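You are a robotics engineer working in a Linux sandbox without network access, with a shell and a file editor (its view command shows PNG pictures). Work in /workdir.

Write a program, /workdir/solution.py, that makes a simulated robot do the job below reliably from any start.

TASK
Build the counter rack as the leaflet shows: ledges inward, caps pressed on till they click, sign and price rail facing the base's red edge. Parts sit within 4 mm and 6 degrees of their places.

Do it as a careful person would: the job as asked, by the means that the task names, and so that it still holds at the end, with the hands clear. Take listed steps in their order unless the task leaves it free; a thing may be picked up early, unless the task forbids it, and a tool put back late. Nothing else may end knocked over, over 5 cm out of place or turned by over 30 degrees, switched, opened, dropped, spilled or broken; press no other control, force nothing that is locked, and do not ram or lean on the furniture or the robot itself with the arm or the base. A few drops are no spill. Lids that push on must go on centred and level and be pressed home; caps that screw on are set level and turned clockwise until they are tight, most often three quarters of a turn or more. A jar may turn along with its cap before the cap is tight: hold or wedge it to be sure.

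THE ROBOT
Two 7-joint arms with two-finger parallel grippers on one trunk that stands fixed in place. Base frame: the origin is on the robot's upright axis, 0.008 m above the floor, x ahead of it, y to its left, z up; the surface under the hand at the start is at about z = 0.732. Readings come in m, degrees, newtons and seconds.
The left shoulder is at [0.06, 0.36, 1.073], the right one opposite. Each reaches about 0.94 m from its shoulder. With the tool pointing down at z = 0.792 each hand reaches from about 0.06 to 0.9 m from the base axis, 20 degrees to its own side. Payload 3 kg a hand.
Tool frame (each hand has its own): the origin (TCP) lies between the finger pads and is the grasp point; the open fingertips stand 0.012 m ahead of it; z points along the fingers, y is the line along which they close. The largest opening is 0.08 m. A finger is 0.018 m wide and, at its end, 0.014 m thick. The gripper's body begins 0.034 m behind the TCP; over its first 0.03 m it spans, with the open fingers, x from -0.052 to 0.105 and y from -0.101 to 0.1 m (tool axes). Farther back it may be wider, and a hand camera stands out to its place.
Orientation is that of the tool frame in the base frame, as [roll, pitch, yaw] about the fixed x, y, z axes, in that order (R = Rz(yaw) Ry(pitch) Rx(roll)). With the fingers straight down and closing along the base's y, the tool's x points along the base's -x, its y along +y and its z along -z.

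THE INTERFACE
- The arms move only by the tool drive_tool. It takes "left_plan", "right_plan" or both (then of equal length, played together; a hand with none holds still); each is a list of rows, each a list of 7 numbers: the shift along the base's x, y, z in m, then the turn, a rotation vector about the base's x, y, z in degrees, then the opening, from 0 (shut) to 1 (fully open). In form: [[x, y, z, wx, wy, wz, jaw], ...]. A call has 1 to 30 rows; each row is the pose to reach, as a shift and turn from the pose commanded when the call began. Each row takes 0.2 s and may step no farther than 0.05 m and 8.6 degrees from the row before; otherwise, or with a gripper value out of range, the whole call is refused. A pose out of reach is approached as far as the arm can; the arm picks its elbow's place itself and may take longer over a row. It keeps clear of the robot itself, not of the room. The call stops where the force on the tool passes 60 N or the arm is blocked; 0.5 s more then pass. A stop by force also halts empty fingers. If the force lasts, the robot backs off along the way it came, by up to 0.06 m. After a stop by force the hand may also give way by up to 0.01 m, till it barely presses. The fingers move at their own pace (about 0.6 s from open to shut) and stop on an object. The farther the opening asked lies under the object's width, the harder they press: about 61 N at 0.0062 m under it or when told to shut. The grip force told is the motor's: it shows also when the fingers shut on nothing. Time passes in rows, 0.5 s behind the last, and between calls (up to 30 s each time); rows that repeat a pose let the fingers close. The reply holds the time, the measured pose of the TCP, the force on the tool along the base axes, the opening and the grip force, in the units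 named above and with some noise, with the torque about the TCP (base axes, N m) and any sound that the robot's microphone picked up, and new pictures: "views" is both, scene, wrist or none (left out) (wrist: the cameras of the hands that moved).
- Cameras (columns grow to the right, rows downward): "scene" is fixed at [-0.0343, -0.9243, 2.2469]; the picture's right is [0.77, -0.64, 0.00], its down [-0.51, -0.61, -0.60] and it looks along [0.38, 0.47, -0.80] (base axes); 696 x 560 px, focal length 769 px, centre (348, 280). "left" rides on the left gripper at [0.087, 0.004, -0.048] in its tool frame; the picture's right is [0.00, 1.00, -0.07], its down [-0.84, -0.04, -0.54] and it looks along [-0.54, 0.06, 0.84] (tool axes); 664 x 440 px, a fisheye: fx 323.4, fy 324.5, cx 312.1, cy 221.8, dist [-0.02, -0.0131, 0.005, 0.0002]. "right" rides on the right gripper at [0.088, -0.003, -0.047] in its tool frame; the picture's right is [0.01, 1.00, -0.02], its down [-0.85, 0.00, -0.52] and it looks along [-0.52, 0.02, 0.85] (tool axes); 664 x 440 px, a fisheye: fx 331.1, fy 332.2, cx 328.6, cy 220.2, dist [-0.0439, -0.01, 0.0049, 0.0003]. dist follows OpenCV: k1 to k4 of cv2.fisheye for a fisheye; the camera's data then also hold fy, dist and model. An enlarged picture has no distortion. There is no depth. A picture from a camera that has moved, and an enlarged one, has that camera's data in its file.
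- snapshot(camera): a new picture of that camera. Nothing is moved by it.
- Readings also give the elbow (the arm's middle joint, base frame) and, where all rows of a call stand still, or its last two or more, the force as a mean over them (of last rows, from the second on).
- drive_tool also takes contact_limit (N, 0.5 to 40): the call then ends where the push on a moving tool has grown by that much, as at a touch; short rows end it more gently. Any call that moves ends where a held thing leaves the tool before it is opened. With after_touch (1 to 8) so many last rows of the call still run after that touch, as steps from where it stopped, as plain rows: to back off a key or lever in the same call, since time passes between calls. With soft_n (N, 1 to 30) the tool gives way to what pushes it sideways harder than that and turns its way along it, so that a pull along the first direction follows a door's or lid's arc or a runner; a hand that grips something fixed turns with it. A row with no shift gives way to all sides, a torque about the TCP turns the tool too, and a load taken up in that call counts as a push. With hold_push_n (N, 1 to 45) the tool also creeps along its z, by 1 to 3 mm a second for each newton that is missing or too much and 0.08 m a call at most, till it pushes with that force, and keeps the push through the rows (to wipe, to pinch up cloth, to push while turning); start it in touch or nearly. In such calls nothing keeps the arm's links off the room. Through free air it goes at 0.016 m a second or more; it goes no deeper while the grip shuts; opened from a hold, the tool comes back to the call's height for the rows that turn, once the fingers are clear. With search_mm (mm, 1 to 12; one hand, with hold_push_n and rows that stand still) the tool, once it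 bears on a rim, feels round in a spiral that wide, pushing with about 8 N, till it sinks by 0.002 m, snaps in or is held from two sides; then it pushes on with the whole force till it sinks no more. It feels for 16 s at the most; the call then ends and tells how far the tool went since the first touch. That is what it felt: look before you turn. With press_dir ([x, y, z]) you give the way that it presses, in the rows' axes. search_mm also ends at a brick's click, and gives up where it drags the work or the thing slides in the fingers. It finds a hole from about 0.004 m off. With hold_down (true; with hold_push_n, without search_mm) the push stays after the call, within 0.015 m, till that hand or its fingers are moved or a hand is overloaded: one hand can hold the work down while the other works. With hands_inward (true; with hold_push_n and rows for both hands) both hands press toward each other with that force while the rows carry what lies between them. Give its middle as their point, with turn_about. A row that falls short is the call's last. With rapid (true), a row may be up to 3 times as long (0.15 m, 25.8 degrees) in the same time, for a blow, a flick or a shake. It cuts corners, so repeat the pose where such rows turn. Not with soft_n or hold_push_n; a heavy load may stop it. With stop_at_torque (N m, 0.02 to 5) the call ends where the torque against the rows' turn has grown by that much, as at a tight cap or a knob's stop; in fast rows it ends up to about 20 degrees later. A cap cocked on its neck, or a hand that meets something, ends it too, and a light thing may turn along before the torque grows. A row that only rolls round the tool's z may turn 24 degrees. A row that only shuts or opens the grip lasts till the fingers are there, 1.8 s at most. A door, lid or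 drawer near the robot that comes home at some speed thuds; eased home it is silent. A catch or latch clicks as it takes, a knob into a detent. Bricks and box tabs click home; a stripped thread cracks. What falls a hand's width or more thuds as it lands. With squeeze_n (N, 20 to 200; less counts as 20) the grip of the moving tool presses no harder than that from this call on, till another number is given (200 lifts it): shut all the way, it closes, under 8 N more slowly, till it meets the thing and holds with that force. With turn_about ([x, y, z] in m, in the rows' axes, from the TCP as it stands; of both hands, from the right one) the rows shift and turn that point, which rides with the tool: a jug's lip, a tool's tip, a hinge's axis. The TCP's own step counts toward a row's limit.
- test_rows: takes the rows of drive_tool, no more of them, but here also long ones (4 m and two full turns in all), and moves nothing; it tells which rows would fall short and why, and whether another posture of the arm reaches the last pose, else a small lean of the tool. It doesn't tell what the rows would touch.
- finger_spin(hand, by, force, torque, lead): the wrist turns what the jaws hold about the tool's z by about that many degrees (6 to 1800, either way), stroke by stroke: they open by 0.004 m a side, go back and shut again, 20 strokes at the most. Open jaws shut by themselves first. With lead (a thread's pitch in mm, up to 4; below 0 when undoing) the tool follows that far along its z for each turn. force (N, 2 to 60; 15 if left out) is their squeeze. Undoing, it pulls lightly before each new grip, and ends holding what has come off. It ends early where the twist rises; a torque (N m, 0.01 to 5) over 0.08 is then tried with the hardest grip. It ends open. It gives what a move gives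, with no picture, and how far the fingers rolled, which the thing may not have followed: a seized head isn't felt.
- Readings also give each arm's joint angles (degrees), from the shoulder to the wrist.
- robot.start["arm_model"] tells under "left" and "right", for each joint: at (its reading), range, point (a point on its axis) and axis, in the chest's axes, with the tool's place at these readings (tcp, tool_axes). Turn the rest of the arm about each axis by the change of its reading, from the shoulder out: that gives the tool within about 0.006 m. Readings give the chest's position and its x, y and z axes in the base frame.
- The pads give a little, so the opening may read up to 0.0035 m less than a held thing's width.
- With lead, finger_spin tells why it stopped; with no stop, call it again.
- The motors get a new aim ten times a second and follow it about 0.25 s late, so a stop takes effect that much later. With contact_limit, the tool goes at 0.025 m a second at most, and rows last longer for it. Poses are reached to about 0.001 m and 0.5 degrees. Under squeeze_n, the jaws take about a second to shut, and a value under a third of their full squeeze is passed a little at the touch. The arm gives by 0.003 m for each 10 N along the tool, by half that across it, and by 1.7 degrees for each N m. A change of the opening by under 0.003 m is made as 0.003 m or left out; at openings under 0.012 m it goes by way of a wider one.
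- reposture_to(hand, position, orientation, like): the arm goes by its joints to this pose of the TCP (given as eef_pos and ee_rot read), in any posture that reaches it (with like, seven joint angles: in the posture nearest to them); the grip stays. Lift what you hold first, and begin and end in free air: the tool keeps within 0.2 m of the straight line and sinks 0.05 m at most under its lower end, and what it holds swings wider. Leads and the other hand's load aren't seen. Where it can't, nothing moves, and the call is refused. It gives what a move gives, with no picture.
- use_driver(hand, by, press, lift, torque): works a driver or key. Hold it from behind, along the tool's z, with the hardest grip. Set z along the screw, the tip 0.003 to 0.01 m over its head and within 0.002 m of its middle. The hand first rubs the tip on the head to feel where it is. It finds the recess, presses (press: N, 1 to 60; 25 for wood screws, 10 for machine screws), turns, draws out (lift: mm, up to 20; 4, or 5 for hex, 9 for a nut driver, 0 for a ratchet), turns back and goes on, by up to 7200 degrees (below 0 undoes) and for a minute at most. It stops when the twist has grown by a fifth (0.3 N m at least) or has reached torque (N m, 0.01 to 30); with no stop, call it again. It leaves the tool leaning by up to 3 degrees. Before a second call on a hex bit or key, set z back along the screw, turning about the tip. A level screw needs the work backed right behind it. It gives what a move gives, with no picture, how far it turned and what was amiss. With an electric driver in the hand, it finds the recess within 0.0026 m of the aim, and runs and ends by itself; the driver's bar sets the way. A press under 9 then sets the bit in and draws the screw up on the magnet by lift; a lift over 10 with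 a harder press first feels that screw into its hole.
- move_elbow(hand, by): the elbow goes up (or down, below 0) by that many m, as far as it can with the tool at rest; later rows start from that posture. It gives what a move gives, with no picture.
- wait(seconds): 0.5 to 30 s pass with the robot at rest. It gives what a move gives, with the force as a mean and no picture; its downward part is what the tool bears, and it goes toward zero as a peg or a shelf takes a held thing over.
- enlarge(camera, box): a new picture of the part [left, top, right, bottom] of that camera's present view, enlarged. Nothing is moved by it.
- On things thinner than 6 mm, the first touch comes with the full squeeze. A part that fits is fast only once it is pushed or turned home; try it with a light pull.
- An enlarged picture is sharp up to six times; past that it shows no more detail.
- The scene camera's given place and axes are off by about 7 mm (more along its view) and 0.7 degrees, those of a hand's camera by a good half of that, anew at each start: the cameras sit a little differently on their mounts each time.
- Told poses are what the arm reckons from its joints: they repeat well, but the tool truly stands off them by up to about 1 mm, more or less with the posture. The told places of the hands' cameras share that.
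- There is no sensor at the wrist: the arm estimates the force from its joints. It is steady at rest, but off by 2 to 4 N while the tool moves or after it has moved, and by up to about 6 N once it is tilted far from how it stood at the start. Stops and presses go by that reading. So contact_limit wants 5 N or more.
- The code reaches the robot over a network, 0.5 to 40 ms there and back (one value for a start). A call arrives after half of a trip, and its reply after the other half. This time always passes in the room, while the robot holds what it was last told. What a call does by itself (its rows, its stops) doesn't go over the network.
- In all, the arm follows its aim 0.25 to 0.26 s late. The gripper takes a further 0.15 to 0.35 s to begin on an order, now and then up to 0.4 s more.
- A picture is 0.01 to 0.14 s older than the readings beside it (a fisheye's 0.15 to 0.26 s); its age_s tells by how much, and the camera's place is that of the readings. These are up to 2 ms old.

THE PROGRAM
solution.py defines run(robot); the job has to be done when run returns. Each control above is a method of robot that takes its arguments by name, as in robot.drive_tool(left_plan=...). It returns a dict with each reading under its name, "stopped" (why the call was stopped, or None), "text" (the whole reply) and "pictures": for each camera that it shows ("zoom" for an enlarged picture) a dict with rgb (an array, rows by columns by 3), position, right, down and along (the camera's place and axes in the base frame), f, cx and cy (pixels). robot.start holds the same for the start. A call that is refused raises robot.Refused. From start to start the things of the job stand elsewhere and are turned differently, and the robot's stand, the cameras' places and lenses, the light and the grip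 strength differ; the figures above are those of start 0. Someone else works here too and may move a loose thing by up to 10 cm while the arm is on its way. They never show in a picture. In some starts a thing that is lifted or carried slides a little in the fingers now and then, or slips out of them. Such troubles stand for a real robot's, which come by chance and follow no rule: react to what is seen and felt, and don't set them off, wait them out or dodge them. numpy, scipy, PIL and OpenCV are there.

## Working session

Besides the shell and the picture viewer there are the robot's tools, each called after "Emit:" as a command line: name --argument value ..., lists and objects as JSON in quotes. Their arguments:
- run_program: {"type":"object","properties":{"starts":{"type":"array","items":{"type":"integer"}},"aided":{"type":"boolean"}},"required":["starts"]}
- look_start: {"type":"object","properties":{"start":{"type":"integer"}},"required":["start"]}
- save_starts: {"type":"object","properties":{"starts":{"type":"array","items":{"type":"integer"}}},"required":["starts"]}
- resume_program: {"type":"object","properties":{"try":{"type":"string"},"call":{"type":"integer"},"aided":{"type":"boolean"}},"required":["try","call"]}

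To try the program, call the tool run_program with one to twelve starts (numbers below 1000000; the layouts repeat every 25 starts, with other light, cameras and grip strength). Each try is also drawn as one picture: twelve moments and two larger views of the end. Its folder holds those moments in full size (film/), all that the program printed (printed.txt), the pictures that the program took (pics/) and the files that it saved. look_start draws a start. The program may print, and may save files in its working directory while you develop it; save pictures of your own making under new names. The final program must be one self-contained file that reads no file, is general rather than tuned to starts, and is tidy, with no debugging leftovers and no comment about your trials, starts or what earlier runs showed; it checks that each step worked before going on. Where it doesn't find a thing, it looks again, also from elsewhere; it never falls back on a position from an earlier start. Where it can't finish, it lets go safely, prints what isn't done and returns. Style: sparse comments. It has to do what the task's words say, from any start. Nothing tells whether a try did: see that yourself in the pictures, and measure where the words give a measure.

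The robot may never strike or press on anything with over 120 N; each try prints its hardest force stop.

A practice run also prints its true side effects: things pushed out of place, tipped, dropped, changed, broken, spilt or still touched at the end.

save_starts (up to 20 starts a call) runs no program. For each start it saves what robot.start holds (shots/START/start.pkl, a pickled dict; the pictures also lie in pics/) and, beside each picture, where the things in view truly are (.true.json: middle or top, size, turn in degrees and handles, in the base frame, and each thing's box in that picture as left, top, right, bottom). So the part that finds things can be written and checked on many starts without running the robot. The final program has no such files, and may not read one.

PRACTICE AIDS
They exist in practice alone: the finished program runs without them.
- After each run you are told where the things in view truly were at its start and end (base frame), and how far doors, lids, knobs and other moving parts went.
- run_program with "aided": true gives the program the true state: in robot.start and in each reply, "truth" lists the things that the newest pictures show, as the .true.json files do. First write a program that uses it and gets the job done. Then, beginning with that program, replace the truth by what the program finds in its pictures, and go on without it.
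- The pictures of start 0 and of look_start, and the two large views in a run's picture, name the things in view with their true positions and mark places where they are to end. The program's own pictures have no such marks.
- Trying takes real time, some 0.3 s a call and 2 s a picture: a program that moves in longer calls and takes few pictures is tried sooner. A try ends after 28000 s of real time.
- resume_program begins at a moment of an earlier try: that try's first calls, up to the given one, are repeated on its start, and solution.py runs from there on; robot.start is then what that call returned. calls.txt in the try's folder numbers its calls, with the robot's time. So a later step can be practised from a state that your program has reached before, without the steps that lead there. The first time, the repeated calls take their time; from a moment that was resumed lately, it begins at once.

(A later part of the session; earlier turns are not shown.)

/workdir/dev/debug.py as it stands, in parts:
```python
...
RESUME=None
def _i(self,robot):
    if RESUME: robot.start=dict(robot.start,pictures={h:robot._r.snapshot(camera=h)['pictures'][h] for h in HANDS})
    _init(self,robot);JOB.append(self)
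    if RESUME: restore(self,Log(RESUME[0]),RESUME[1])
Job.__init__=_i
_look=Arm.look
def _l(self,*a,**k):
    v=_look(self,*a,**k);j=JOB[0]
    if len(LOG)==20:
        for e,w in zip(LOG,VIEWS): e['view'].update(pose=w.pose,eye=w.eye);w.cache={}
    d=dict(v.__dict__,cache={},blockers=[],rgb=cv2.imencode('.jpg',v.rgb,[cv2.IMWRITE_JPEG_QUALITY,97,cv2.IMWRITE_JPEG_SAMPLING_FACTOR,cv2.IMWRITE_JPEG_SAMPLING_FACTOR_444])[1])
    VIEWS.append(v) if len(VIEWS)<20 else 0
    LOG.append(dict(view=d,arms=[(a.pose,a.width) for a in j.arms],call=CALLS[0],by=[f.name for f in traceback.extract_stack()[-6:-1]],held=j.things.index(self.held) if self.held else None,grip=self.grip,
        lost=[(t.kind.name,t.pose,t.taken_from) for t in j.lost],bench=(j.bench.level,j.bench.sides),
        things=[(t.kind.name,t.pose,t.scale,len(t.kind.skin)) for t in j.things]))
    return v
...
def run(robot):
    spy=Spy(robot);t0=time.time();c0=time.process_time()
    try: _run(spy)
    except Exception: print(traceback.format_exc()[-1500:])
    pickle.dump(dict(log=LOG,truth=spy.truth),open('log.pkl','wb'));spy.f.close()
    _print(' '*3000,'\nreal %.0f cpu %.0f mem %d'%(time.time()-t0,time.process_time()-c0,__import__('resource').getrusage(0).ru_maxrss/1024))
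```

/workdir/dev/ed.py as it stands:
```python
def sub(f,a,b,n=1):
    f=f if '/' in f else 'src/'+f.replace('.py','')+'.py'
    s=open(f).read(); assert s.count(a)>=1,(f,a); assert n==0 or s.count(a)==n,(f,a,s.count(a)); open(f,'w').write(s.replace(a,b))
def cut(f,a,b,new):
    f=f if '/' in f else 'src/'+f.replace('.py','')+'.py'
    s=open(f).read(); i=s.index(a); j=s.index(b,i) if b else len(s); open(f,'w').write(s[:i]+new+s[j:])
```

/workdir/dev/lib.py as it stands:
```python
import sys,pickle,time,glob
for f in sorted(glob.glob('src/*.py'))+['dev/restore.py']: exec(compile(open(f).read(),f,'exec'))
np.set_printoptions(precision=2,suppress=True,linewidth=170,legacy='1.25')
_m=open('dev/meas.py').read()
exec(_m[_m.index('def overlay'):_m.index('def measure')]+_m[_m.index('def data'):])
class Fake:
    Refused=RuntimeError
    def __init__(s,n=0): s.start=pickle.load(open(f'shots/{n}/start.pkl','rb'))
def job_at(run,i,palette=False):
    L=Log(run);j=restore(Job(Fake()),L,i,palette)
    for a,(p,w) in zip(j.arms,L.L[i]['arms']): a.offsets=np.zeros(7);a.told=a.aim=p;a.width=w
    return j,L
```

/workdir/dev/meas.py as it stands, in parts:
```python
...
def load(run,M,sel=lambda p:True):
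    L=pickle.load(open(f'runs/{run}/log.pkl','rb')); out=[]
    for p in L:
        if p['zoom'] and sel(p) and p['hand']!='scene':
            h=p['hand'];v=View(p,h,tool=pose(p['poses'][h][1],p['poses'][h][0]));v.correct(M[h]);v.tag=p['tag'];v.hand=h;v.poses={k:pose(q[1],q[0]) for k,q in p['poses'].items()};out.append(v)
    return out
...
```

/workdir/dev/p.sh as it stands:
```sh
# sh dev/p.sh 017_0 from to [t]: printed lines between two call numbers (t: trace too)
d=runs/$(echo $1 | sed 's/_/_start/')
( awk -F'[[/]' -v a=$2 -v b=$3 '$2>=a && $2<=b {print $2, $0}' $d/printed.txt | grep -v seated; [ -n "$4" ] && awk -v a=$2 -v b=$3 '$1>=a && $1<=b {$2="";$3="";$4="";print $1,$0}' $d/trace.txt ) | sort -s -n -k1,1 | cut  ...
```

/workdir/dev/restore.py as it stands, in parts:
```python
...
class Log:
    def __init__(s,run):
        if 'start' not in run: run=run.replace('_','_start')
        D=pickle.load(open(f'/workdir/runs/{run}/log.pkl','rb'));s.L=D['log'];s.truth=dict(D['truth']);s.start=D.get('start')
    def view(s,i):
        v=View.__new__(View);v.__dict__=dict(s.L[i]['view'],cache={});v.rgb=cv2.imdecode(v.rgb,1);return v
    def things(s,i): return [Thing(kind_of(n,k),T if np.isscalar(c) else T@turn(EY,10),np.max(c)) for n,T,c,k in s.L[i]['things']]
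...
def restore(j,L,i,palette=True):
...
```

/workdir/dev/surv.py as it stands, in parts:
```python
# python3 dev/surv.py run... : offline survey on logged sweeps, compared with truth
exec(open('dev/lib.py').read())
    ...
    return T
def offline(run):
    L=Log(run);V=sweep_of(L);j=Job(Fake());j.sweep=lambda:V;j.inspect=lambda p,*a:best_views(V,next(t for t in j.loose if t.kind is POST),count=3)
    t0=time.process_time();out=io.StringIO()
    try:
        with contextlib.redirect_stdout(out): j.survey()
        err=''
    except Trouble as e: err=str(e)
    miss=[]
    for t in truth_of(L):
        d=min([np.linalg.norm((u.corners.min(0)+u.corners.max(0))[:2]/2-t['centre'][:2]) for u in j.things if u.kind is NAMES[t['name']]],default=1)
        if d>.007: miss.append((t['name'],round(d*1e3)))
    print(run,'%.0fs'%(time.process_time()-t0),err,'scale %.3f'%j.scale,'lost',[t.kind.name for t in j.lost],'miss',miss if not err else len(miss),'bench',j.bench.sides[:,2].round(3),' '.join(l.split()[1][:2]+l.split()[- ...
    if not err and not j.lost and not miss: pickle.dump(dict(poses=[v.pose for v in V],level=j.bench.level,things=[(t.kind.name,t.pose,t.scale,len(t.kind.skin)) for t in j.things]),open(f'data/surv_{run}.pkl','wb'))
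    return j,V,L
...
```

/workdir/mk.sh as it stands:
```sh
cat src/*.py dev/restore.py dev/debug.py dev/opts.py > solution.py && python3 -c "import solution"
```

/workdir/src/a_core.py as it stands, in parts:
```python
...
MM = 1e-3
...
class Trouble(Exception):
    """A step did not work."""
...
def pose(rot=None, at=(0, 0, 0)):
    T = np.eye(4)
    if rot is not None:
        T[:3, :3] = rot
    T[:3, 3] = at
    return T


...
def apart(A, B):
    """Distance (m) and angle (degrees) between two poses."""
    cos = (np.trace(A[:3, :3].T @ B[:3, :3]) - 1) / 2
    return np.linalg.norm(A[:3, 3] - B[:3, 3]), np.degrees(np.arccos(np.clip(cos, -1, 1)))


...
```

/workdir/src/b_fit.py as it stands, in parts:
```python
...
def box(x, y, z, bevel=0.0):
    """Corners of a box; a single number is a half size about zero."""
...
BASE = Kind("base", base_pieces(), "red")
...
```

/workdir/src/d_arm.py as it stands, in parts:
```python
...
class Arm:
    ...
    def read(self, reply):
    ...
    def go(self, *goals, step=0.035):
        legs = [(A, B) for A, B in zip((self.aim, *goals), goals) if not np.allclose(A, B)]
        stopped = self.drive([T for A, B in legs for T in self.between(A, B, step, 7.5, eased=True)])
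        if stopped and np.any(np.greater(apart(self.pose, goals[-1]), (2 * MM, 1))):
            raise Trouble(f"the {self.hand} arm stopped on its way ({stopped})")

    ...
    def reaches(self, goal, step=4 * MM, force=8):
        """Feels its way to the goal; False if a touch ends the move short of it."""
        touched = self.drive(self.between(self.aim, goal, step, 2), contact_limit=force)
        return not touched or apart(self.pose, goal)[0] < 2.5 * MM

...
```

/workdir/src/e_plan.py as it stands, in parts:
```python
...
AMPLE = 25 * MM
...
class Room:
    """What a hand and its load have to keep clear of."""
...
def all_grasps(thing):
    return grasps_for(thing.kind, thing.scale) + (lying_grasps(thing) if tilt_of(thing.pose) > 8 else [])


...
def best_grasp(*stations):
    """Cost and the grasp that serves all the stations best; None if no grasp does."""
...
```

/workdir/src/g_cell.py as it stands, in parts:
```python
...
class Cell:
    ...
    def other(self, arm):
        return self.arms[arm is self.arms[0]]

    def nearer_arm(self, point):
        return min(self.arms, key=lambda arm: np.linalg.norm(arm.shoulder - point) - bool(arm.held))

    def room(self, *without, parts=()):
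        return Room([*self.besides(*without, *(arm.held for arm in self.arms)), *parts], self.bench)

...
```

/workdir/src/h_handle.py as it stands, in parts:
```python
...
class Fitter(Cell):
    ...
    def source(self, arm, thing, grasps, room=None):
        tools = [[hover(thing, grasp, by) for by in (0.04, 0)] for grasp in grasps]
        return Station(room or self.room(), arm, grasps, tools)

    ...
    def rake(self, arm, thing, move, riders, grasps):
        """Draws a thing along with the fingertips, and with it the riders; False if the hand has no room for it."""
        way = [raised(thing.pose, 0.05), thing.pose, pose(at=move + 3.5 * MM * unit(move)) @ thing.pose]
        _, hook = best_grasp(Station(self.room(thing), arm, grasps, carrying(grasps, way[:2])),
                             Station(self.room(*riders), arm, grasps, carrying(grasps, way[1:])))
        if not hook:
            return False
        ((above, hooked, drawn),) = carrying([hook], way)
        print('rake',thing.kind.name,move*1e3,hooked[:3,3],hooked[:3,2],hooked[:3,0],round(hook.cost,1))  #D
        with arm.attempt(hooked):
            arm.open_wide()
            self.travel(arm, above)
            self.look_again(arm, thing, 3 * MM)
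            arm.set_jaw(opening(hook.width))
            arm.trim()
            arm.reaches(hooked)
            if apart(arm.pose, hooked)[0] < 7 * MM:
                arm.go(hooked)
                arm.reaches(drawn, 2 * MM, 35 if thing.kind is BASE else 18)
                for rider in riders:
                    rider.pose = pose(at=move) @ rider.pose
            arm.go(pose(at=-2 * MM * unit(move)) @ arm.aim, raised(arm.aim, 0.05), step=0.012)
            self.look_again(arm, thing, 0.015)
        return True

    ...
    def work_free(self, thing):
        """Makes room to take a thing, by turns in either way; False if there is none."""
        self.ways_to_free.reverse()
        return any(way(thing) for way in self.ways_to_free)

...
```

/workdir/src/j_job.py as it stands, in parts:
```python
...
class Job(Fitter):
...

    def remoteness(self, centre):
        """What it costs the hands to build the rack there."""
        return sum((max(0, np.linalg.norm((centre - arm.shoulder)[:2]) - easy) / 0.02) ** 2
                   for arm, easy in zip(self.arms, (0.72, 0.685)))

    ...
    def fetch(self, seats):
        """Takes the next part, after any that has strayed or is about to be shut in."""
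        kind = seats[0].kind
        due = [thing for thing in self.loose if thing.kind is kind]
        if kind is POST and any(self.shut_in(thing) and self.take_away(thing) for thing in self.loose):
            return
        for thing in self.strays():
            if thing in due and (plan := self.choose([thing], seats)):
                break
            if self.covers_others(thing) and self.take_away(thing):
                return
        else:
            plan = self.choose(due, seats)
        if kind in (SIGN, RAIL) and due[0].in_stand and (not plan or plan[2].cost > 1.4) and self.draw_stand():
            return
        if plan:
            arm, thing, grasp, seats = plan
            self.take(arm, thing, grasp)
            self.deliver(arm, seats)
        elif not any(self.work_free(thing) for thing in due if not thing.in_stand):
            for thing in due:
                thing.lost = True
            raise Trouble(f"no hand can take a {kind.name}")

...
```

View /workdir/runs/044_start318/film.png

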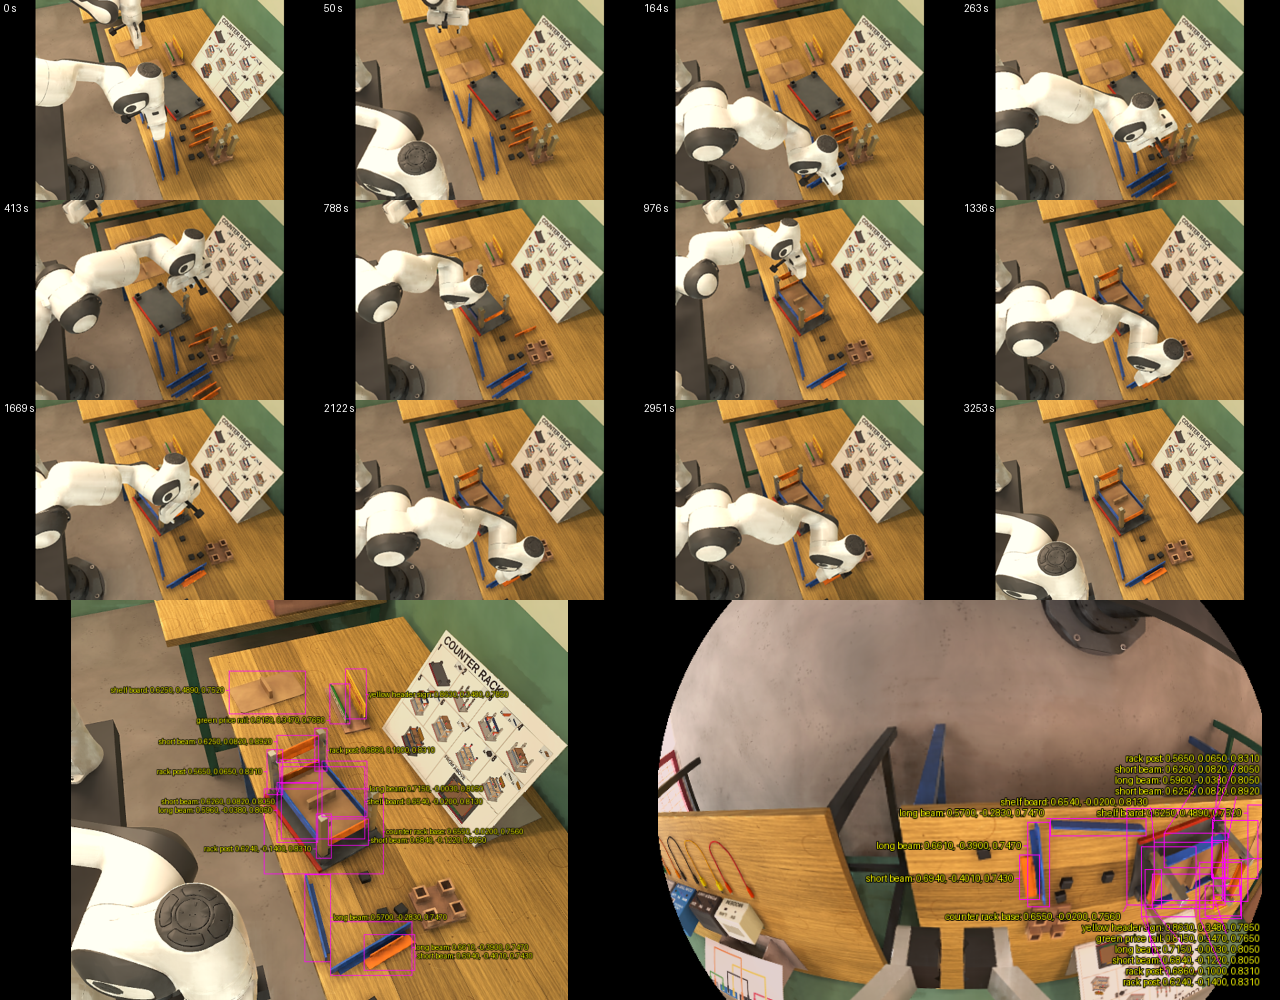

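```bash
cd /workdir && W=210 sh dev/p.sh 044_318 656 663 t; W=210 sh dev/p.sh 044_318 686 696 t;  W=150 sh dev/p.sh 044_318 697 1400 | grep "rake\|Setback\|take\|hunt" | head -50; sed -n '/^Grasp/,/^class Station/p' src/e_plan.py
```

```text
656    right [0.6834, -0.4106, 0.8127] [0.0, -1.3, -0.5] 0.0799
[657/136]    confirm short beam 0.87 [-0.12  0.07] 0.04
658    right [0.6834, -0.4107, 0.8127] [0.0, -1.4, -0.5] 0.0083
659    right [0.6834, -0.4108, 0.7637] [0.8, -1.8, 2.7] 0.0083
660    right [0.689, -0.4336, 0.7627] [0.9, -1.7, -0.2] 0.0083
661    right [0.69, -0.4334, 0.813] [1.3, -1.7, -2.3] 0.0083
662    right [0.69, -0.4332, 0.8128] [1.3, -1.7, -2.3] 0.0083
[663/137]    jogged 0.28 0.89 [-5.13 19.24]
[663/137]    confirm short beam 0.89 [-5.13 19.24] 0.0
[663/137] Setback: a short beam stands otherwise than it seemed
686    right [0.6825, -0.4083, 0.8131] [0.6, -1.2, -1.2] 0.0795
[687/142]    confirm short beam 0.87 [-0.22 -0.76] 0.03
688    right [0.6825, -0.4083, 0.8131] [0.6, -1.2, -1.2] 0.0086
689    right [0.6825, -0.4083, 0.8131] [-0.8, -1.3, 0.7] 0.0086
690    right [0.6834, -0.4076, 0.8135] [0.6, -3.4, 0.7] 0.0086
691    right [0.6834, -0.4079, 0.8132] [0.9, -2.4, -0.2] 0.0086
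692    right [0.6834, -0.4089, 0.7639] [0.7, -2.3, 3.1] 0.0086
693    right [0.6889, -0.4314, 0.7627] [0.0, -2.4, -0.7] 0.0086
694    right [0.6888, -0.4314, 0.8128] [1.6, -3.3, 0.0] 0.0086
695    right [0.6889, -0.4312, 0.8126] [1.6, -3.3, 0.0] 0.0086
[696/143]    jogged 0.47 0.89 [-5.09 19.24]
[696/143]    confirm short beam 0.89 [-5.09 19.24] 0.06
[696/143] Setback: a short beam stands otherwise than it seemed
[710/147] rake short beam [  5.18 -19.32   0.  ] [ 0.71 -0.4   0.76] [-0.13  0.48 -0.87] [-0.22  0.84  0.5 ] 5.0
[724/149] Setback: a short beam stands otherwise than it seemed
[740/153] rake short beam [  5.18 -19.32   0.  ] [ 0.66 -0.42  0.76] [-0.17  0.62 -0.77] [-0.2   0.74  0.64] 5.3
[750/155] Setback: a short beam stands otherwise than it seemed
[767/159] rake short beam [  5.18 -19.32   0.  ] [ 0.68 -0.41  0.75] [ 0.  0. -1.] [-0.26  0.97 -0.  ] 3.5
[782/161] rake short beam [  5.18 -19.32   0.  ] [ 0.69 -0.41  0.75] [-0.04  0.17 -0.98] [-0.25  0.95  0.17] 3.8
[793/163] rake short beam [  5.18 -19.32   0.  ] [ 0.69 -0.41  0.75] [-0.04  0.17 -0.98] [ 0.25 -0.95 -0.17] 3.8
[805/165] rake short beam [  5.18 -19.32   0.  ] [ 0.69 -0.41  0.75] [-0.04  0.17 -0.98] [-0.25  0.95  0.17] 3.8
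[816/167] rake short beam [  5.18 -19.32   0.  ] [ 0.69 -0.41  0.75] [-0.04  0.17 -0.98] [ 0.25 -0.95 -0.17] 3.8
[828/169] rake short beam [  5.18 -19.32   0.  ] [ 0.69 -0.41  0.75] [-0.04  0.17 -0.98] [-0.25  0.95  0.17] 3.8
[839/171] rake short beam [  5.18 -19.32   0.  ] [ 0.69 -0.41  0.75] [-0.04  0.17 -0.98] [ 0.25 -0.95 -0.17] 3.8
[853/173] rake short beam [  5.18 -19.32   0.  ] [ 0.69 -0.41  0.75] [-0.04  0.17 -0.98] [ 0.25 -0.95 -0.17] 3.8
[862/175] rake short beam [  5.18 -19.32   0.  ] [ 0.69 -0.41  0.75] [-0.04  0.17 -0.98] [ 0.25 -0.95 -0.17] 3.8
[872/177] rake short beam [  5.18 -19.32   0.  ] [ 0.69 -0.41  0.75] [-0.04  0.17 -0.98] [ 0.25 -0.95 -0.17] 3.8
[876/178] Setback: a short beam is not where it was
[889/182]    hunt short beam 0.98 0.14 [ 0.69 -0.41  0.74] 91 low 0.6
[900/185]    hunt short beam 0.90 0.33 [ 0.69 -0.41  0.74] 90 low 0.0
[914/189] rake short beam [  5.18 -19.32   0.  ] [ 0.69 -0.41  0.75] [-0.04  0.17 -0.98] [-0.25  0.95  0.17] 3.8
[926/191] rake short beam [  5.18 -19.32   0.  ] [ 0.69 -0.41  0.75] [-0.04  0.17 -0.98] [-0.25  0.95  0.17] 3.8
[937/193] rake short beam [  5.18 -19.32   0.  ] [ 0.69 -0.41  0.75] [-0.04  0.17 -0.98] [-0.25  0.95  0.17] 3.8
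[946/195] rake short beam [  5.18 -19.32   0.  ] [ 0.69 -0.41  0.75] [-0.04  0.17 -0.98] [-0.25  0.95  0.17] 3.8
[958/197] rake short beam [  5.18 -19.32   0.  ] [ 0.69 -0.41  0.75] [-0.04  0.17 -0.98] [-0.25  0.95  0.17] 3.8
[969/199] rake short beam [  5.18 -19.32   0.  ] [ 0.69 -0.41  0.75] [-0.04  0.17 -0.98] [-0.25  0.95  0.17] 3.8
[981/201] rake short beam [  5.18 -19.32   0.  ] [ 0.69 -0.41  0.75] [-0.04  0.17 -0.98] [-0.25  0.95  0.17] 3.8
[992/203] rake short beam [  5.18 -19.32   0.  ] [ 0.69 -0.41  0.75] [-0.04  0.17 -0.98] [-0.25  0.95  0.17] 3.8
[1004/205] rake short beam [  5.18 -19.32   0.  ] [ 0.69 -0.41  0.75] [-0.04  0.17 -0.98] [-0.25  0.95  0.17] 3.8
[1016/207] rake short beam [  5.18 -19.32   0.  ] [ 0.69 -0.41  0.75] [-0.04  0.17 -0.98] [-0.25  0.95  0.17] 3.8
[1026/209] rake short beam [  5.18 -19.32   0.  ] [ 0.69 -0.41  0.75] [-0.04  0.17 -0.98] [-0.25  0.95  0.17] 3.8
[1035/211] rake short beam [  5.18 -19.32   0.  ] [ 0.69 -0.41  0.75] [-0.04  0.17 -0.98] [-0.25  0.95  0.17] 3.8
[1044/213] rake short beam [  5.18 -19.32   0.  ] [ 0.69 -0.41  0.75] [-0.04  0.17 -0.98] [-0.25  0.95  0.17] 3.8
[1054/215] rake short beam [  5.18 -19.32   0.  ] [ 0.69 -0.41  0.75] [-0.04  0.17 -0.98] [-0.25  0.95  0.17] 3.8
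[1065/217] rake short beam [  5.18 -19.32   0.  ] [ 0.69 -0.41  0.75] [-0.04  0.17 -0.98] [-0.25  0.95  0.17] 3.8
[1075/219] rake short beam [  5.18 -19.32   0.  ] [ 0.72 -0.4   0.76] [-0.2   0.74 -0.64] [-0.17  0.62  0.77] 5.7
[1087/221] Setback: a short beam is not where it was
[1104/225]    hunt short beam 0.90 -0.03 [ 0.69 -0.41  0.74] 92 low 1.0
[1115/228]    hunt short beam 0.93 0.30 [ 0.69 -0.41  0.74] 90 low 0.0
[1128/232] rake short beam [  5.18 -19.32   0.  ] [ 0.69 -0.41  0.75] [-0.04  0.17 -0.98] [-0.25  0.95  0.17] 3.8
[1138/234] rake short beam [  5.18 -19.32   0.  ] [ 0.69 -0.41  0.75] [-0.04  0.17 -0.98] [-0.25  0.95  0.17] 3.8
[1147/236] rake short beam [  5.18 -19.32   0.  ] [ 0.69 -0.41  0.75] [-0.04  0.17 -0.98] [-0.25  0.95  0.17] 3.8
[1156/238] rake short beam [  5.18 -19.32   0.  ] [ 0.69 -0.41  0.75] [-0.04  0.17 -0.98] [-0.25  0.95  0.17] 3.8
[1167/240] rake short beam [  5.18 -19.32   0.  ] [ 0.69 -0.41  0.75] [-0.04  0.17 -0.98] [-0.25  0.95  0.17] 3.8
[1176/242] rake short beam [  5.18 -19.32   0.  ] [ 0.69 -0.41  0.75] [-0.04  0.17 -0.98] [-0.25  0.95  0.17] 3.8
[1185/244] rake short beam [  5.18 -19.32   0.  ] [ 0.69 -0.41  0.75] [-0.04  0.17 -0.98] [-0.25  0.95  0.17] 3.8
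[1195/246] rake short beam [  5.18 -19.32   0.  ] [ 0.7  -0.4   0.75] [-0.04  0.17 -0.98] [-0.25  0.95  0.17] 3.8
[1206/248] rake short beam [  5.18 -19.32   0.  ] [ 0.7  -0.4   0.75] [-0.04  0.17 -0.98] [-0.25  0.95  0.17] 3.8
[1215/250] rake short beam [  5.18 -19.32   0.  ] [ 0.7  -0.4   0.75] [-0.04  0.17 -0.98] [-0.25  0.95  0.17] 3.8
[1224/252] rake short beam [  5.18 -19.32   0.  ] [ 0.7  -0.4   0.75] [-0.04  0.17 -0.98] [-0.25  0.95  0.17] 3.8
[1234/254] rake short beam [  5.18 -19.32   0.  ] [ 0.7  -0.4   0.75] [-0.04  0.17 -0.98] [-0.25  0.95  0.17] 3.8
[1243/256] rake short beam [  5.18 -19.32   0.  ] [ 0.7  -0.4   0.75] [-0.04  0.17 -0.98] [-0.25  0.95  0.17] 3.8
[1253/258] rake short beam [  5.18 -19.32   0.  ] [ 0.7  -0.4   0.75] [-0.04  0.17 -0.98] [-0.25  0.95  0.17] 3.8
Grasp = namedtuple("Grasp", "tool grip width cost")


@functools.cache
def grasps_for(kind, scale):
    grasps = []

    def add(x, y, z, yaws, width, pitches, cost=0.0, roll=0):
        for yaw, pitch in itertools.product(yaws, pitches):
            at = np.array([x, y, z]) * MM * scale
            tool, squared = (tool_pose(at, yaw, pitch, k) @ shift(z=-7 * MM) for k in (roll, 0))
            beyond_view = apply(inv(squared), kind.corners * scale)[:, 0].max() > 0.082
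            grasps.append(Grasp(tool, inv(squared), width * MM * scale,
                                cost + abs(x + y) / 80 + (abs(pitch) + 3 * abs(roll)) / 40 + 1.5 * beyond_view))

    if kind in (LONG, SHORT):
        spots = range(-96, 97, 12) if kind is LONG else (0, *(side * x for x in range(16, 50, 3) for side in (-1, 1)))
        for x, (z, cost) in itertools.product(spots, ((14, 0), (19, 0.4), (22, 1), (24, 2))):
            add(x, 0, z, (0, 180), 5, range(-30, 31, 10 if kind is LONG else 5), cost)
        for x, roll in itertools.product(np.linspace(-0.8, 0.8, 9) * kind.high[0] / MM, (-24, -16, -8, 8, 16, 24)):
            add(x, 0, 21, (0, 180), 5, range(-30, 31, 10), 2, roll)
    elif kind is POST:
        for z, cost in ((160, 0), (163, 0.3)):
            add(0, 0, z, QUARTERS, 18, range(-45, 46, 5), cost)
        for z in (25, 85):
            add(0, 0, z, QUARTERS, 18, (-120, -90, 90, 120), 8)
    elif kind is BOARD:
        for y in (-20, 0, 20):
            add(0, y, 22, (90, 270), 12, range(-30, 31, 10))
    elif kind is CAP:
        for z, cost in ((8.5, 0), (11, 0.3)):
            add(0, 0, z, QUARTERS, 23.2, range(-50, 51, 5), cost)
    elif kind is BASE:
        for i, j in CORNERS:
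            add(70 * i, 115 * j, 27, [-90 * j], 26.6, range(-20, 11, 10))
    else:
        middle, size = (k(kind.pieces[0], axis=0) / MM for k in (np.mean, np.ptp))
        top = middle[2] + size[2] / 2
        for x, roll in itertools.product(range(-70, 71, 14), range(-24, 25, 4)):
            for depth, cost in ((3, 0), (0.5, 1.5)) if roll or kind is RAIL else [(10, 0)]:
                add(x, middle[1], top - depth, (0, 180), size[1], range(-30, 31, 10), cost, roll)
    return grasps


def square_grasps(kind, scale):
    return [grasp for grasp in grasps_for(kind, scale) if np.allclose(grasp.tool, inv(grasp.grip))]


def lying_grasps(thing):
    """Grasps from above, across a thing that lies in any way."""
    spans, axes, grasps = np.ptp(thing.kind.pieces[0], axis=0), thing.pose[:3, :3].T, []
    end = spans.max() * thing.scale / 2 - 3 * MM
    spots = np.linspace(-end, end, 2 * int(end / 0.012) + 1) if end > 0.012 else [0]
    for axis in axes[(spans > 0.6 * spans.max()) & (np.abs(axes[:, 2]) < 0.9)]:
        level = unit(np.cross(EZ, axis))
        own = max([*axes, *-axes], key=lambda other: other @ level)
        for across in [level] if own @ level > 0.995 else [level, own]:
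            frame = inv(thing.pose) @ pose(np.column_stack([axis, across, np.cross(axis, across)]), thing.centre)
            pieces = [apply(inv(frame), piece * thing.scale) for piece in thing.kind.pieces]
            for x, lift in itertools.product(spots, (1.1 * MM, 6.2 * MM, 9 * MM)):
                near, between = ([piece for piece in pieces if piece[:, 0].min() - k < x < piece[:, 0].max() + k]
                                 for k in (11.5 * MM, 3 * MM))
                tips = np.concatenate(near)[:, 2].min() + lift
                _, y, z = np.concatenate([piece for piece in near if piece[:, 2].max() > tips - MM] or near).T
                bite, width = min(z[y < y.min() + MM].max(), z[y > y.max() - MM].max()) - tips, np.ptp(y)
                for yaw, pitch in itertools.product((0, 180), range(-45, 46, 15)):
                    cos, sin = np.abs(turn(EZ, pitch)[:2, 0])
                    at = x, y.min() + width / 2, tips + (5 * cos + 9 * sin) * MM
                    tool = frame @ tool_pose(at, yaw, pitch) @ shift(z=-7 * MM)
                    cost = abs(x) / 0.08 + (abs(x) == end) + 2 * sin + (own @ across < 0.98)
                    cost += 1.7 * crowding(bite - 2 * MM * sin, 0, 9 * MM)
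                    if cost < np.inf and width < 0.074 and len(between) == len(near):
                        grasps.append(Grasp(tool, inv(tool), width, cost))
    return grasps


def all_grasps(thing):
    return grasps_for(thing.kind, thing.scale) + (lying_grasps(thing) if tilt_of(thing.pose) > 8 else [])


def hooks(thing, direction, width=0.0, asides=(0, -0.025, 0.025, -0.05, 0.05, -0.075, 0.075)):
    """Tool poses with the fingertips behind a thing's top, or failing that pressed on it, to slide it in a direction."""
    heading, found = np.degrees(np.arctan2(direction[1], direction[0])), []
    frame = upright(*thing.centre, heading)
    points = apply(inv(frame), thing.world(thing.kind.skin))
    for aside in asides:
        if not points[:, 1].min() < aside < points[:, 1].max():
            continue
        x, _, z = points[np.abs(points[:, 1] - aside) < 0.018].T / MM
        edge = x[z > z.max() - 1.5].min()
        spots = [(edge - 3.5, z.max(), depth, cost) for depth, cost in ((9, 0), (5, 1), (3, 2.5))]
        spots += [(k, z[np.abs(x - k) < 10].max() - 3, 0, 3.5) for k in np.arange(x.min() + 6, x.max(), 12)]
        for (along, up, depth, cost), yaw, lean, camera in itertools.product(
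                spots, range(-30, 31, 15), range(0, 61, 10), (0, 180)):
            face = tool_pose((along * MM, aside, up * MM), yaw, lean)
            tool = inv(thing.pose) @ frame @ face @ shift(9 * MM, 0, (depth - 12) * MM) @ turn(EZ, camera)
            cost += (aside / 0.035) ** 2 + lean / 30 + abs(yaw) * (0.03 + 4 * width)
            found.append(Grasp(tool, inv(tool), width, cost))
    return found


def shoves(base, side):
    """Tool poses with the spread fingertips slanting against the base's left (1) or right (-1) edge."""
    edge = np.array([0, side * (140 * base.scale + 3.5), 11 * base.scale]) * MM
    tools = [tool_pose(edge - x * EX, -90 * side, -lean) @ turn(EZ, 180) @ shift(z=-12 * MM)
             for x in (0, 0.015, 0.03) for lean in range(45, 56, 2)]
    return [Grasp(tool, inv(tool), 0.06, -100 * tool[0, 3]) for tool in tools]


def from_above(grasp):
    """Whether a hand with this grasp can stand the thing upright."""
    return grasp.grip[2, 2] < -0.6 and abs(grasp.grip[1, 2]) < 0.4


def undercuts(kind, grasp):
    """Whether a finger lies under a part of the upright thing, so that the hand can't leave it upward."""
    return abs(grasp.grip[1, 2]) > 0.5 or kind is POST and grasp.tool[2, 3] < (TIERS[1] + 3) * MM


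def hover(thing, grasp, by):
    """The tool's pose so far above a grasp, in line with the faces that it grips."""
    across = thing.pose[:3, :3] @ grasp.grip[1, :3]
    return pose(at=by * unit(EZ - across[2] * across)) @ thing.pose @ grasp.tool


def opening(width, wide=False):
    return min(width + (13 if wide else 8) * MM, 0.08)


def crowding(gap, least, enough):
    """What a gap costs: nothing if it is enough, and no end under the least."""
    return np.inf if gap < least else 3 * max(0, (enough - gap) / (enough - least)) ** 2


def filled_in(way, step=12 * MM):
    """Poses all along a way that doesn't turn."""
    return np.concatenate([np.linspace(A, B, int(apart(A, B)[0] / step) + 2) for A, B in zip(way, way[1:])])


def carrying(grasps, way):
    """For each grasp, the tool's poses that bring the thing along a way."""
    return np.array(way)[None] @ inv([grasp.grip for grasp in grasps])[:, None]


class Station:
```

```bash
cd /workdir && W=210 sh dev/p.sh 044_318 767 804 t; sed -n '/^class Station/,$p' src/e_plan.py; sed -n '1,/^Grasp/p' src/e_plan.py
```

```text
[767/159]    rack 0.82 [-0.12  0.08] 0.03
[767/159]    costs [[99]]
[767/159]    costs [[99]]
[767/159] rake short beam [  5.18 -19.32   0.  ] [ 0.68 -0.41  0.75] [ 0.  0. -1.] [-0.26  0.97 -0.  ] 3.5
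768    right [0.6293, -0.2581, 0.9271] [0.9, -2.5, 0.3] 0.0799
769    right [0.684, -0.4128, 0.8399] [1.6, -0.4, -0.9] 0.0799
770    right [0.6842, -0.4136, 0.8398] [0.5, -0.4, -2.1] 0.0799 right hand out of reach, approached as far as the arm can: row 1
771    right [0.6847, -0.4136, 0.7992] [1.4, -3.4, -0.1] 0.0799
772    right [0.6846, -0.4137, 0.799] [1.6, -3.2, -0.4] 0.0799 right hand out of reach, approached as far as the arm can: row 1
773    right [0.6846, -0.4137, 0.7991] [1.6, -3.2, -0.4] 0.0799
[774/160]    jogged 0.77 0.77 [0.83 0.59]
[774/160]    confirm short beam 0.77 [0.83 0.59] 0.03
775    right [0.6846, -0.4136, 0.7991] [1.6, -3.2, -0.4] 0.0073
776    right [0.6846, -0.4136, 0.7991] [1.5, -3.2, -0.3] 0.0073
777    right [0.6835, -0.413, 0.8004] [1.6, -0.7, 0.6] 0.0073
778    right [0.6846, -0.4128, 0.7995] [1.0, -1.8, -0.6] 0.0073
779    right [0.6848, -0.4127, 0.7631] [-0.7, -3.2, -0.3] 0.0073 stopped in row 12 (right hand): the force on the tool changed by as much as was asked; the commanded pose now lies on the row's line, as far alon
780    right [0.6839, -0.4126, 0.8127] [2.9, -1.7, -2.5] 0.0073
781    right [0.6839, -0.4127, 0.8126] [2.8, -1.8, -2.5] 0.0073
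[782/161]    confirm short beam 0.82 [-0.03  0.17] 0.02
[782/161]    costs [[99]]
[782/161]    costs [[99]]
[782/161] rake short beam [  5.18 -19.32   0.  ] [ 0.69 -0.41  0.75] [-0.04  0.17 -0.98] [-0.25  0.95  0.17] 3.8
783    right [0.6839, -0.4127, 0.8126] [2.8, -1.7, -2.5] 0.0799
784    right [0.6858, -0.4146, 0.8012] [-0.4, -2.3, -0.2] 0.0799
785    right [0.6849, -0.4143, 0.8015] [0.6, -1.9, 0.4] 0.0799
[786/162]    jogged 0.72 0.73 [0.05 0.06]
[786/162]    confirm short beam 0.72 [0.06 0.06] 0.0
787    right [0.6849, -0.4143, 0.8015] [0.6, -1.8, 0.4] 0.0073
788    right [0.6849, -0.4143, 0.8015] [0.6, -2.0, 0.4] 0.0073
789    right [0.6861, -0.4146, 0.8002] [2.1, -0.8, 0.2] 0.0073
790    right [0.6868, -0.4151, 0.7619] [-1.1, -0.9, 3.1] 0.0073 stopped in row 13 (right hand): the force on the tool changed by as much as was asked; the commanded pose now lies on the row's line, as far along
791    right [0.6865, -0.4153, 0.8118] [0.6, -2.0, -0.5] 0.0073
792    right [0.6864, -0.4152, 0.8116] [0.6, -2.0, -0.4] 0.0073
[793/163]    jogged 0.77 0.78 [0.67 0.89]
[793/163]    confirm short beam 0.77 [0.66 0.89] 0.2
[793/163]    costs [[99]]
[793/163]    costs [[99]]
[793/163] rake short beam [  5.18 -19.32   0.  ] [ 0.69 -0.41  0.75] [-0.04  0.17 -0.98] [ 0.25 -0.95 -0.17] 3.8
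794    right [0.6864, -0.4152, 0.8116] [0.6, -2.0, -0.5] 0.0799
795    right [0.6856, -0.4143, 0.8059] [1.5, -0.1, -1.2] 0.0799
796    right [0.6851, -0.4131, 0.8009] [1.8, -1.2, 1.0] 0.0799
797    right [0.6854, -0.4127, 0.8011] [2.0, -1.6, 0.6] 0.0799 right hand out of reach, approached as far as the arm can: row 1
798    right [0.6853, -0.4131, 0.8007] [2.3, -1.2, -0.7] 0.0799
[799/164]    confirm short beam 0.85 [-0.54 -0.09] 0.11
800    right [0.6853, -0.4131, 0.8007] [2.3, -1.2, -0.7] 0.0083
801    right [0.6859, -0.4135, 0.8005] [-0.2, -0.2, -1.8] 0.0083
802    right [0.6857, -0.4134, 0.762] [1.1, -3.0, 2.0] 0.0083 stopped in row 12 (right hand): the force on the tool changed by as much as was asked; the commanded pose now lies on the row's line, as far along a
803    right [0.6858, -0.4133, 0.8114] [2.4, -0.7, -1.0] 0.0083
804    right [0.6861, -0.4133, 0.8119] [2.5, -1.7, -0.7] 0.0083
class Station:
    """The tool's way to a place for each grasp, and what each grasp costs there."""

    def __init__(self, room, arm, grasps, tools, leeway=0.0):
        self.room, self.arm, self.grasps, self.tools, self.leeway = room, arm, grasps, np.array(tools), leeway
        strain = arm.strain(self.tools).reshape(len(grasps), -1).max(1)
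        self.effort = np.where(strain < 0.95 + 30 * leeway, 2 * strain ** 3, np.inf)
        for miss in arm.misses:
            self.shun(miss, MISSED)
        self.crowding = functools.cache(self.crowding)

    def shun(self, tool, cost):
        """Adds a cost to the grasps that end near this pose."""
        self.effort[np.all(np.abs(self.tools[:, -1] - tool) < (0.2, 0.2, 0.2, 0.015), axis=(1, 2))] += cost

    def crowding(self, k):
        hand, tips = self.room.hand_gap(self.arm, self.tools[k, -1]), AMPLE
        for tool in filled_in(self.tools[k, ::-1]):
            hand = min(hand, self.room.gap(Thing(HAND, tool)))
            tips = min(tips, self.room.finger_gap(tool, opening(self.grasps[k].width)))
            cost = crowding(hand + self.leeway, 1.5 * MM, 8 * MM) + crowding(tips + self.leeway, 0.8 * MM, 3 * MM)
            if cost == np.inf:
                break
        return cost


class Meeting:
    """Where one hand can pass its load to the other, and what each of the taker's grasps costs there."""

    ATTITUDES = Rotation.random(1200, random_state=1).as_matrix()

    def __init__(self, spots, giver, hold, taker, grasps):
        self.hold, self.taker, self.grasps = hold, taker, grasps
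        self.effort, self.hand = np.zeros(len(grasps)), Room(hand_parts(inv(hold.grip), opening(hold.width)))
        places = np.array([pose(R) for R in self.ATTITUDES])
        places = np.concatenate([pose(at=spot) @ places for spot, _ in spots])
        cost = np.repeat([cost for _, cost in spots], len(self.ATTITUDES)) + self.unease(giver, places @ inv(hold.grip))
        self.places, self.cost = places[cost < np.inf], cost[cost < np.inf]
        self.crowding = functools.cache(self.crowding)

    @staticmethod
    def unease(arm, tools):
        strain, (_, sideways, upward) = arm.strain(tools), tools[:, :3, 2].T
        cost = strain + (1 + upward) ** 2 + 0.5 * (1 + arm.side * sideways)
        return np.where((strain < 0.5) & (upward < 0.15), cost, np.inf)

    def ranked(self, grasp):
        cost = self.cost + self.unease(self.taker, self.places @ inv(grasp.grip))
        return [(cost[n], self.places[n]) for n in np.argsort(cost)[:150] if cost[n] < np.inf]

    def crowding(self, k):
        grasp = self.grasps[k]
        taken = Room(hand_parts(inv(grasp.grip), grasp.width))
        gaps = []
        for (room, hold), back in itertools.product(((self.hand, grasp), (taken, self.hold)), (0, 0.015, 0.03, 0.05)):
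            gaps.append([room.gap(part) for part in hand_parts(inv(hold.grip) @ shift(z=-back), opening(hold.width))])
            hand, *tips = np.min(gaps, axis=0)
            cost = crowding(hand, 12 * MM, AMPLE) + crowding(min(tips), 1.5 * MM, 20 * MM)
            if cost == np.inf:
                return cost
        return cost + min([cost for cost, _ in self.ranked(grasp)], default=np.inf)


def best_grasp(*stations):
    """Cost and the grasp that serves all the stations best; None if no grasp does."""
    grasps = stations[0].grasps
    floor = sum(station.effort for station in stations) + [grasp.cost for grasp in grasps]
    best = np.inf, None
    for k in np.argsort(floor):
        cost = floor[k]
        if cost >= best[0]:
            break
        for station in stations:
            cost += station.crowding(k) if cost < best[0] else 0
        if cost < best[0]:
            best = cost, grasps[k]
    return best


# ---------------------------------------------------------------- planning

AMPLE = 25 * MM
MISSED = 3


class Bench:
    """The top's height, and its sides as rows of outward normal and distance."""

    def __init__(self, level, sides):
        self.level, self.sides = level, np.array(sides)

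    def margin(self, points):
        """How far inside the top's edges the points are."""
        return (self.sides[:, 2] - points[..., :2] @ self.sides[:, :2].T).min(-1)


class Room:
    """What a hand and its load have to keep clear of."""

    def __init__(self, things, bench=None):
        cloud = np.concatenate([[-EZ], *(thing.world(thing.kind.skin) for thing in things)])
        self.cloud, self.bench = np.ascontiguousarray(cloud[np.argsort(cloud[:, 2])].T), bench

    def near(self, corners, margin=AMPLE):
        low, high = corners.min(0) - margin, corners.max(0) + margin
        x, y, _ = above = self.cloud[:, np.searchsorted(self.cloud[2], low[2]):]
        return above[:, (x > low[0]) & (x < high[0]) & (y > low[1]) & (y < high[1])].T

    def gap(self, thing):
        corners = thing.corners
        points = self.near(corners)
        nearest = thing.kind.gaps(thing.local(points)).min() if len(points) else AMPLE
        return min(nearest, corners[:, 2].min() - self.bench.level if self.bench else AMPLE, AMPLE)

    def finger_gap(self, tool, width):
        return min(map(self.gap, fingers(tool, width)))

    def hand_gap(self, arm, tool):
        return min(map(self.gap, [Thing(HAND, tool), *arm.limbs(tool)]))

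    def arm_gap(self, arm, tool):
        """The least gap of the arm and its load; the bench's edge counts as a wall for the load's middle."""
        gap = min(self.hand_gap(arm, tool), self.finger_gap(tool, max(arm.jaw, arm.width)))
        if arm.held:
            load = arm.held.moved(tool @ arm.grip)
            gap = min(gap, self.gap(load), max(self.bench.margin(load.centre), 0) + 7 * MM)
        return gap

    def hazard(self, arm, tools):
        """For each two poses: how much of the way between them the load is so near the edge that it could topple off."""
        if not arm.held:
            return 0
        middles = np.array([arm.held.moved(T @ arm.grip).centre for T in tools])
        margins = self.bench.margin(np.linspace(middles[:, None], middles, 7))
        return ramp(margins, 0.08 + 0.55 * np.ptp(arm.held.corners[:, 2]), 0).mean(0)

    def route(self, arm, start, goal):
        """Corner poses of a short, clear way to the goal, or None."""
        ends = [(T, self.arm_gap(arm, T) - 1.5 * MM) for T in (start, goal)]
        limit = max(1.0, *arm.strain([start, goal]) + 0.02)
        nodes = [start, goal]
        for T, up in itertools.product((start, goal), (0, 0.04, 0.08, 0.12, 0.17, 0.23, 0.3)):
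            inward = unit((arm.shoulder - T[:3, 3]) * (1, 1, 0))
            ways = (0, 0), (0.05 * inward, 0), (0.14 * inward, 0), (0.07 * EX, 0), (0, 25)
            if not up or T[2, 3] + up < self.bench.level + 0.46:
                nodes += [pose(turn(np.cross(EZ, inward), lean)[:3, :3] @ T[:3, :3], T[:3, 3] + up * EZ + aside)
                          for aside, lean in ways[not up:]]
        nodes = np.array(nodes)
        marks = np.hstack([nodes[:, :3, 3], 0.2 * nodes[:, :3, 2]])
        costs = np.linalg.norm(marks[:, None] - marks, axis=2) * (1 + 15 * self.hazard(arm, nodes)) + 0.02

        @functools.cache
        def clear(i, j, margin):
            poses = arm.between(nodes[i], nodes[j], 0.015, 5)
            return arm.strain(poses).max() <= limit and all(
                self.arm_gap(arm, T) >= min(margin, *(gap + 10 * margin * apart(T, end)[0] for end, gap in ends))
                for T in poses[::3] + poses[1::3] + poses[2::3])

        for margin in (20 * MM, 6 * MM, min(6 * MM, *(gap for _, gap in ends))):
            free = [k < 2 or clear(k, k, margin) for k in range(len(nodes))]
            lengths = np.outer(free, free) * costs
            while (before := dijkstra(lengths, indices=0, return_predecessors=True)[1])[1] >= 0:
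                legs = [(before[1], 1)]
                while legs[0][0]:
                    legs.insert(0, (before[legs[0][0]], legs[0][0]))
                blocked = next((leg for leg in legs if not clear(*leg, margin)), None)
                if not blocked:
                    return [nodes[j] for _, j in legs]
                lengths[blocked] = 0
        return None


# tool: where the tool goes, in the thing's frame. grip: the thing in the tool's frame once the pads have squared it.
Grasp = namedtuple("Grasp", "tool grip width cost")
```

```bash
cd /workdir && export OMP_NUM_THREADS=1; cat > dev/t.py <<'E'
exec(open('dev/ed.py').read())
sub('h_handle','''            if apart(arm.pose, hooked)[0] < 7 * MM:
                arm.go(hooked)
                arm.reaches(drawn, 2 * MM, 35 if thing.kind is BASE else 18)
                for rider in riders:
                    rider.pose = pose(at=move) @ rider.pose
            arm.go(''','''            if apart(arm.pose, hooked)[0] > 7 * MM:
                arm.go(above, step=0.012)
                raise Trouble(f"the fingertips don't get behind the {thing.kind.name}")
            arm.go(hooked)
            arm.reaches(drawn, 2 * MM, 35 if thing.kind is BASE else 18)
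            for rider in riders:
                rider.pose = pose(at=move) @ rider.pose
            arm.go(''')
sub('j_job','''    def remoteness(self, centre):''','''    def lift_neighbour(self, thing):
        """Takes away a loose thing that keeps the fingers from this one; False if none does."""
        arm, gap, space = self.nearer_arm(thing.centre), Room([thing]).gap, thing.radius + 0.02
        close = [other for other in self.loose if other is not thing and not other.in_stand and gap(other) < AMPLE]
        _, grasp = best_grasp(self.source(arm, thing, all_grasps(thing), self.room(*close)))
        self.reserved[1:] = [thing.centre + box(space, space, 0.0)]
        return bool(grasp) and any(map(self.take_away, sorted(close, key=gap)))

    def remoteness(self, centre):''')
sub('j_job','''        elif not any(self.work_free(thing) for thing in due if not thing.in_stand):''','''        elif not any(self.lift_neighbour(thing) or self.work_free(thing) for thing in due if not thing.in_stand):''')
# keep the debug log's numbering: the two balancing pictures are not logged
sub('dev/debug.py','''    v=_look(self,*a,**k);j=JOB[0]
''','''    v=_look(self,*a,**k);j=JOB[0]
    if traceback.extract_stack()[-2].name=='survey': return v
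''')
sub('dev/debug.py','''    pickle.dump(dict(log=LOG,truth=spy.truth),open('log.pkl','wb'));spy.f.close()''','''    for k in range(0,len(LOG),120): pickle.dump(dict(log=LOG[k:k+120],truth=spy.truth*(k==0)),open('log%s.pkl'%(k//120 or ''),'wb'))
    spy.f.close()''')
sub('dev/debug.py','''    if RESUME: restore(self,Log(RESUME[0]),RESUME[1])''','''    if RESUME:
        restore(self,Log(RESUME[0]),RESUME[1])
        for a,g in zip(self.arms,re.findall(r'gains \\[(.*)\\]',open('/workdir/runs/%s/printed.txt'%RESUME[0].replace('_','_start')).read())): a.gains=np.array(g.split(),float)''')
sub('dev/restore.py','''s.start=D.get('start')
''','''s.start=D.get('start')
        for f in sorted(__import__('glob').glob(f'/workdir/runs/{run}/log?.pkl')): s.L+=pickle.load(open(f,'rb'))['log']
''')
sub('dev/surv.py','''j.sweep=lambda:V;''','''j.sweep=lambda:balanced(j,V)
    for a in j.arms: a.look=lambda a=a:next(v for v in V if v.hand==a.hand)
    ''')
sub('dev/surv.py','''def offline(run):''','''def balanced(j,V):
    for v in V: v.rgb=cv2.transform(v.rgb,np.diag(j.arms[v.hand=='right'].gains))
    return V
def offline(run,spoil=None):''')
sub('dev/surv.py','''    t0=time.process_time();out''','''    for v in V if spoil else []: v.rgb=spoil(v)
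    t0=time.process_time();out''')
sub('dev/surv.py','''if not err and not j.lost and not miss:''','''if not err and not j.lost and not miss and not spoil:''')
E
python3 dev/t.py; time (cat data/surveys.txt | tac | xargs -n12 -P2 python3 dev/surv.py)
```

```text
044_315 30s  scale 1.026 lost [] miss [] bench [-0.52  0.67  0.69] ba.48 bo.75
026_156 30s  scale 0.984 lost [] miss [] bench [-0.53  0.66  0.69] bo.76 bo.71 bo.75
043_312 28s  scale 0.983 lost ['sign'] miss [] bench [-0.53  0.69  0.65] ba.74 bo.74 bo.62 bo.45 bo.44 po.79 po.78 po.77 bo.72 bo.79 pr.76 si.63
026_152 31s  scale 0.961 lost [] miss [] bench [-0.52  0.68  0.67] ba.61 bo.78 bo.74 po.78 po.77
043_307 38s  scale 0.966 lost ['cap'] miss [] bench [-0.53  0.69  0.66] ba.58 po.67 po.75 po.79 po.79 po.3 ca.45 ca.6 ca.0 ca.49 ca.45 ca.44 ca.38 pr.49 pr.48
026_134 37s  scale 1.020 lost [] miss [] bench [-0.53  0.69  0.66] ba.48 bo.68 bo.69 bo.42 bo.71 bo.74
041_305 30s  scale 1.017 lost [] miss [] bench [-0.53  0.67  0.68] ba.56 bo.75 bo.78 po.71 po.4
026_133 31s  scale 0.941 lost [] miss [] bench [-0.53  0.67  0.68] ba.55 po.71 po.73 po.37 po.49
041_304 31s  scale 1.013 lost [] miss [] bench [-0.53  0.66  0.69] ba.58 bo.77 bo.75 pr.76
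026_132 30s  scale 0.965 lost [] miss [] bench [-0.53  0.69  0.66] ba.56 po.78 po.75
041_303 26s  scale 0.982 lost [] miss [] bench [-0.53  0.66  0.69] bo.75 bo.58 bo.49 po.76 po.75 po.37 po.35 bo.61 bo.51
026_129 27s  scale 1.012 lost [] miss [] bench [-0.53  0.66  0.69] ba.55 bo.72 bo.73 po.78 po.76 po.76 po.77 sh.78 sh.69
040_22 24s  scale 0.971 lost [] miss [] bench [-0.53  0.66  0.69] ba.61 bo.77 bo.76 po.7
026_111 26s  scale 1.012 lost [] miss [] bench [-0.52  0.67  0.68] ba.63 bo.75 po.74 po.67 po.38 po.46 po.48 po.61 po.5 po.4
040_21 26s  scale 0.963 lost [] miss [] bench [-0.52  0.66  0.69] ba.65 po.63 po.46 po.5
026_110 25s  scale 0.966 lost [] miss [] bench [-0.53  0.69  0.66] ba.62 po.79
035_17 25s  scale 0.999 lost [] miss [] bench [-0.54  0.67  0.68] ba.61 bo.67 bo.79 po.71
014_9 25s  scale 1.019 lost [] miss [('long beam', 78)] bench [-0.53  0.69  0.66] ba.56 po.76
034_84 26s  scale 1.020 lost [] miss [] bench [-0.53  0.69  0.66] ba.55 bo.75 bo.75 bo.79
014_4 26s  scale 1.011 lost [] miss [('long beam', 79), ('long beam', 97), ('long beam', 97)] bench [-0.53  0.66  0.69] ba.5 bo.75 bo.73 po.69
026_176 26s  scale 0.978 lost [] miss [] bench [-0.52  0.66  0.69] bo.78 bo.75 po.79 bo.79 bo.79
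014_26 26s  scale 0.979 lost [] miss [('long beam', 131)] bench [-0.52  0.67  0.69] bo.79
026_157 32s  scale 0.965 lost [] miss [] bench [-0.53  0.69  0.66] ba.64 bo.76 po.79 bo.78
014_0 44s  scale 1.002 lost [] miss [('long beam', 145), ('long beam', 145), ('long beam', 144)] bench [-0.52  0.67  0.69] ba.58 po.78 po.37 po.41 po.34 si.79
real	6m7.791s
user	11m38.955s
sys	0m5.060s
```

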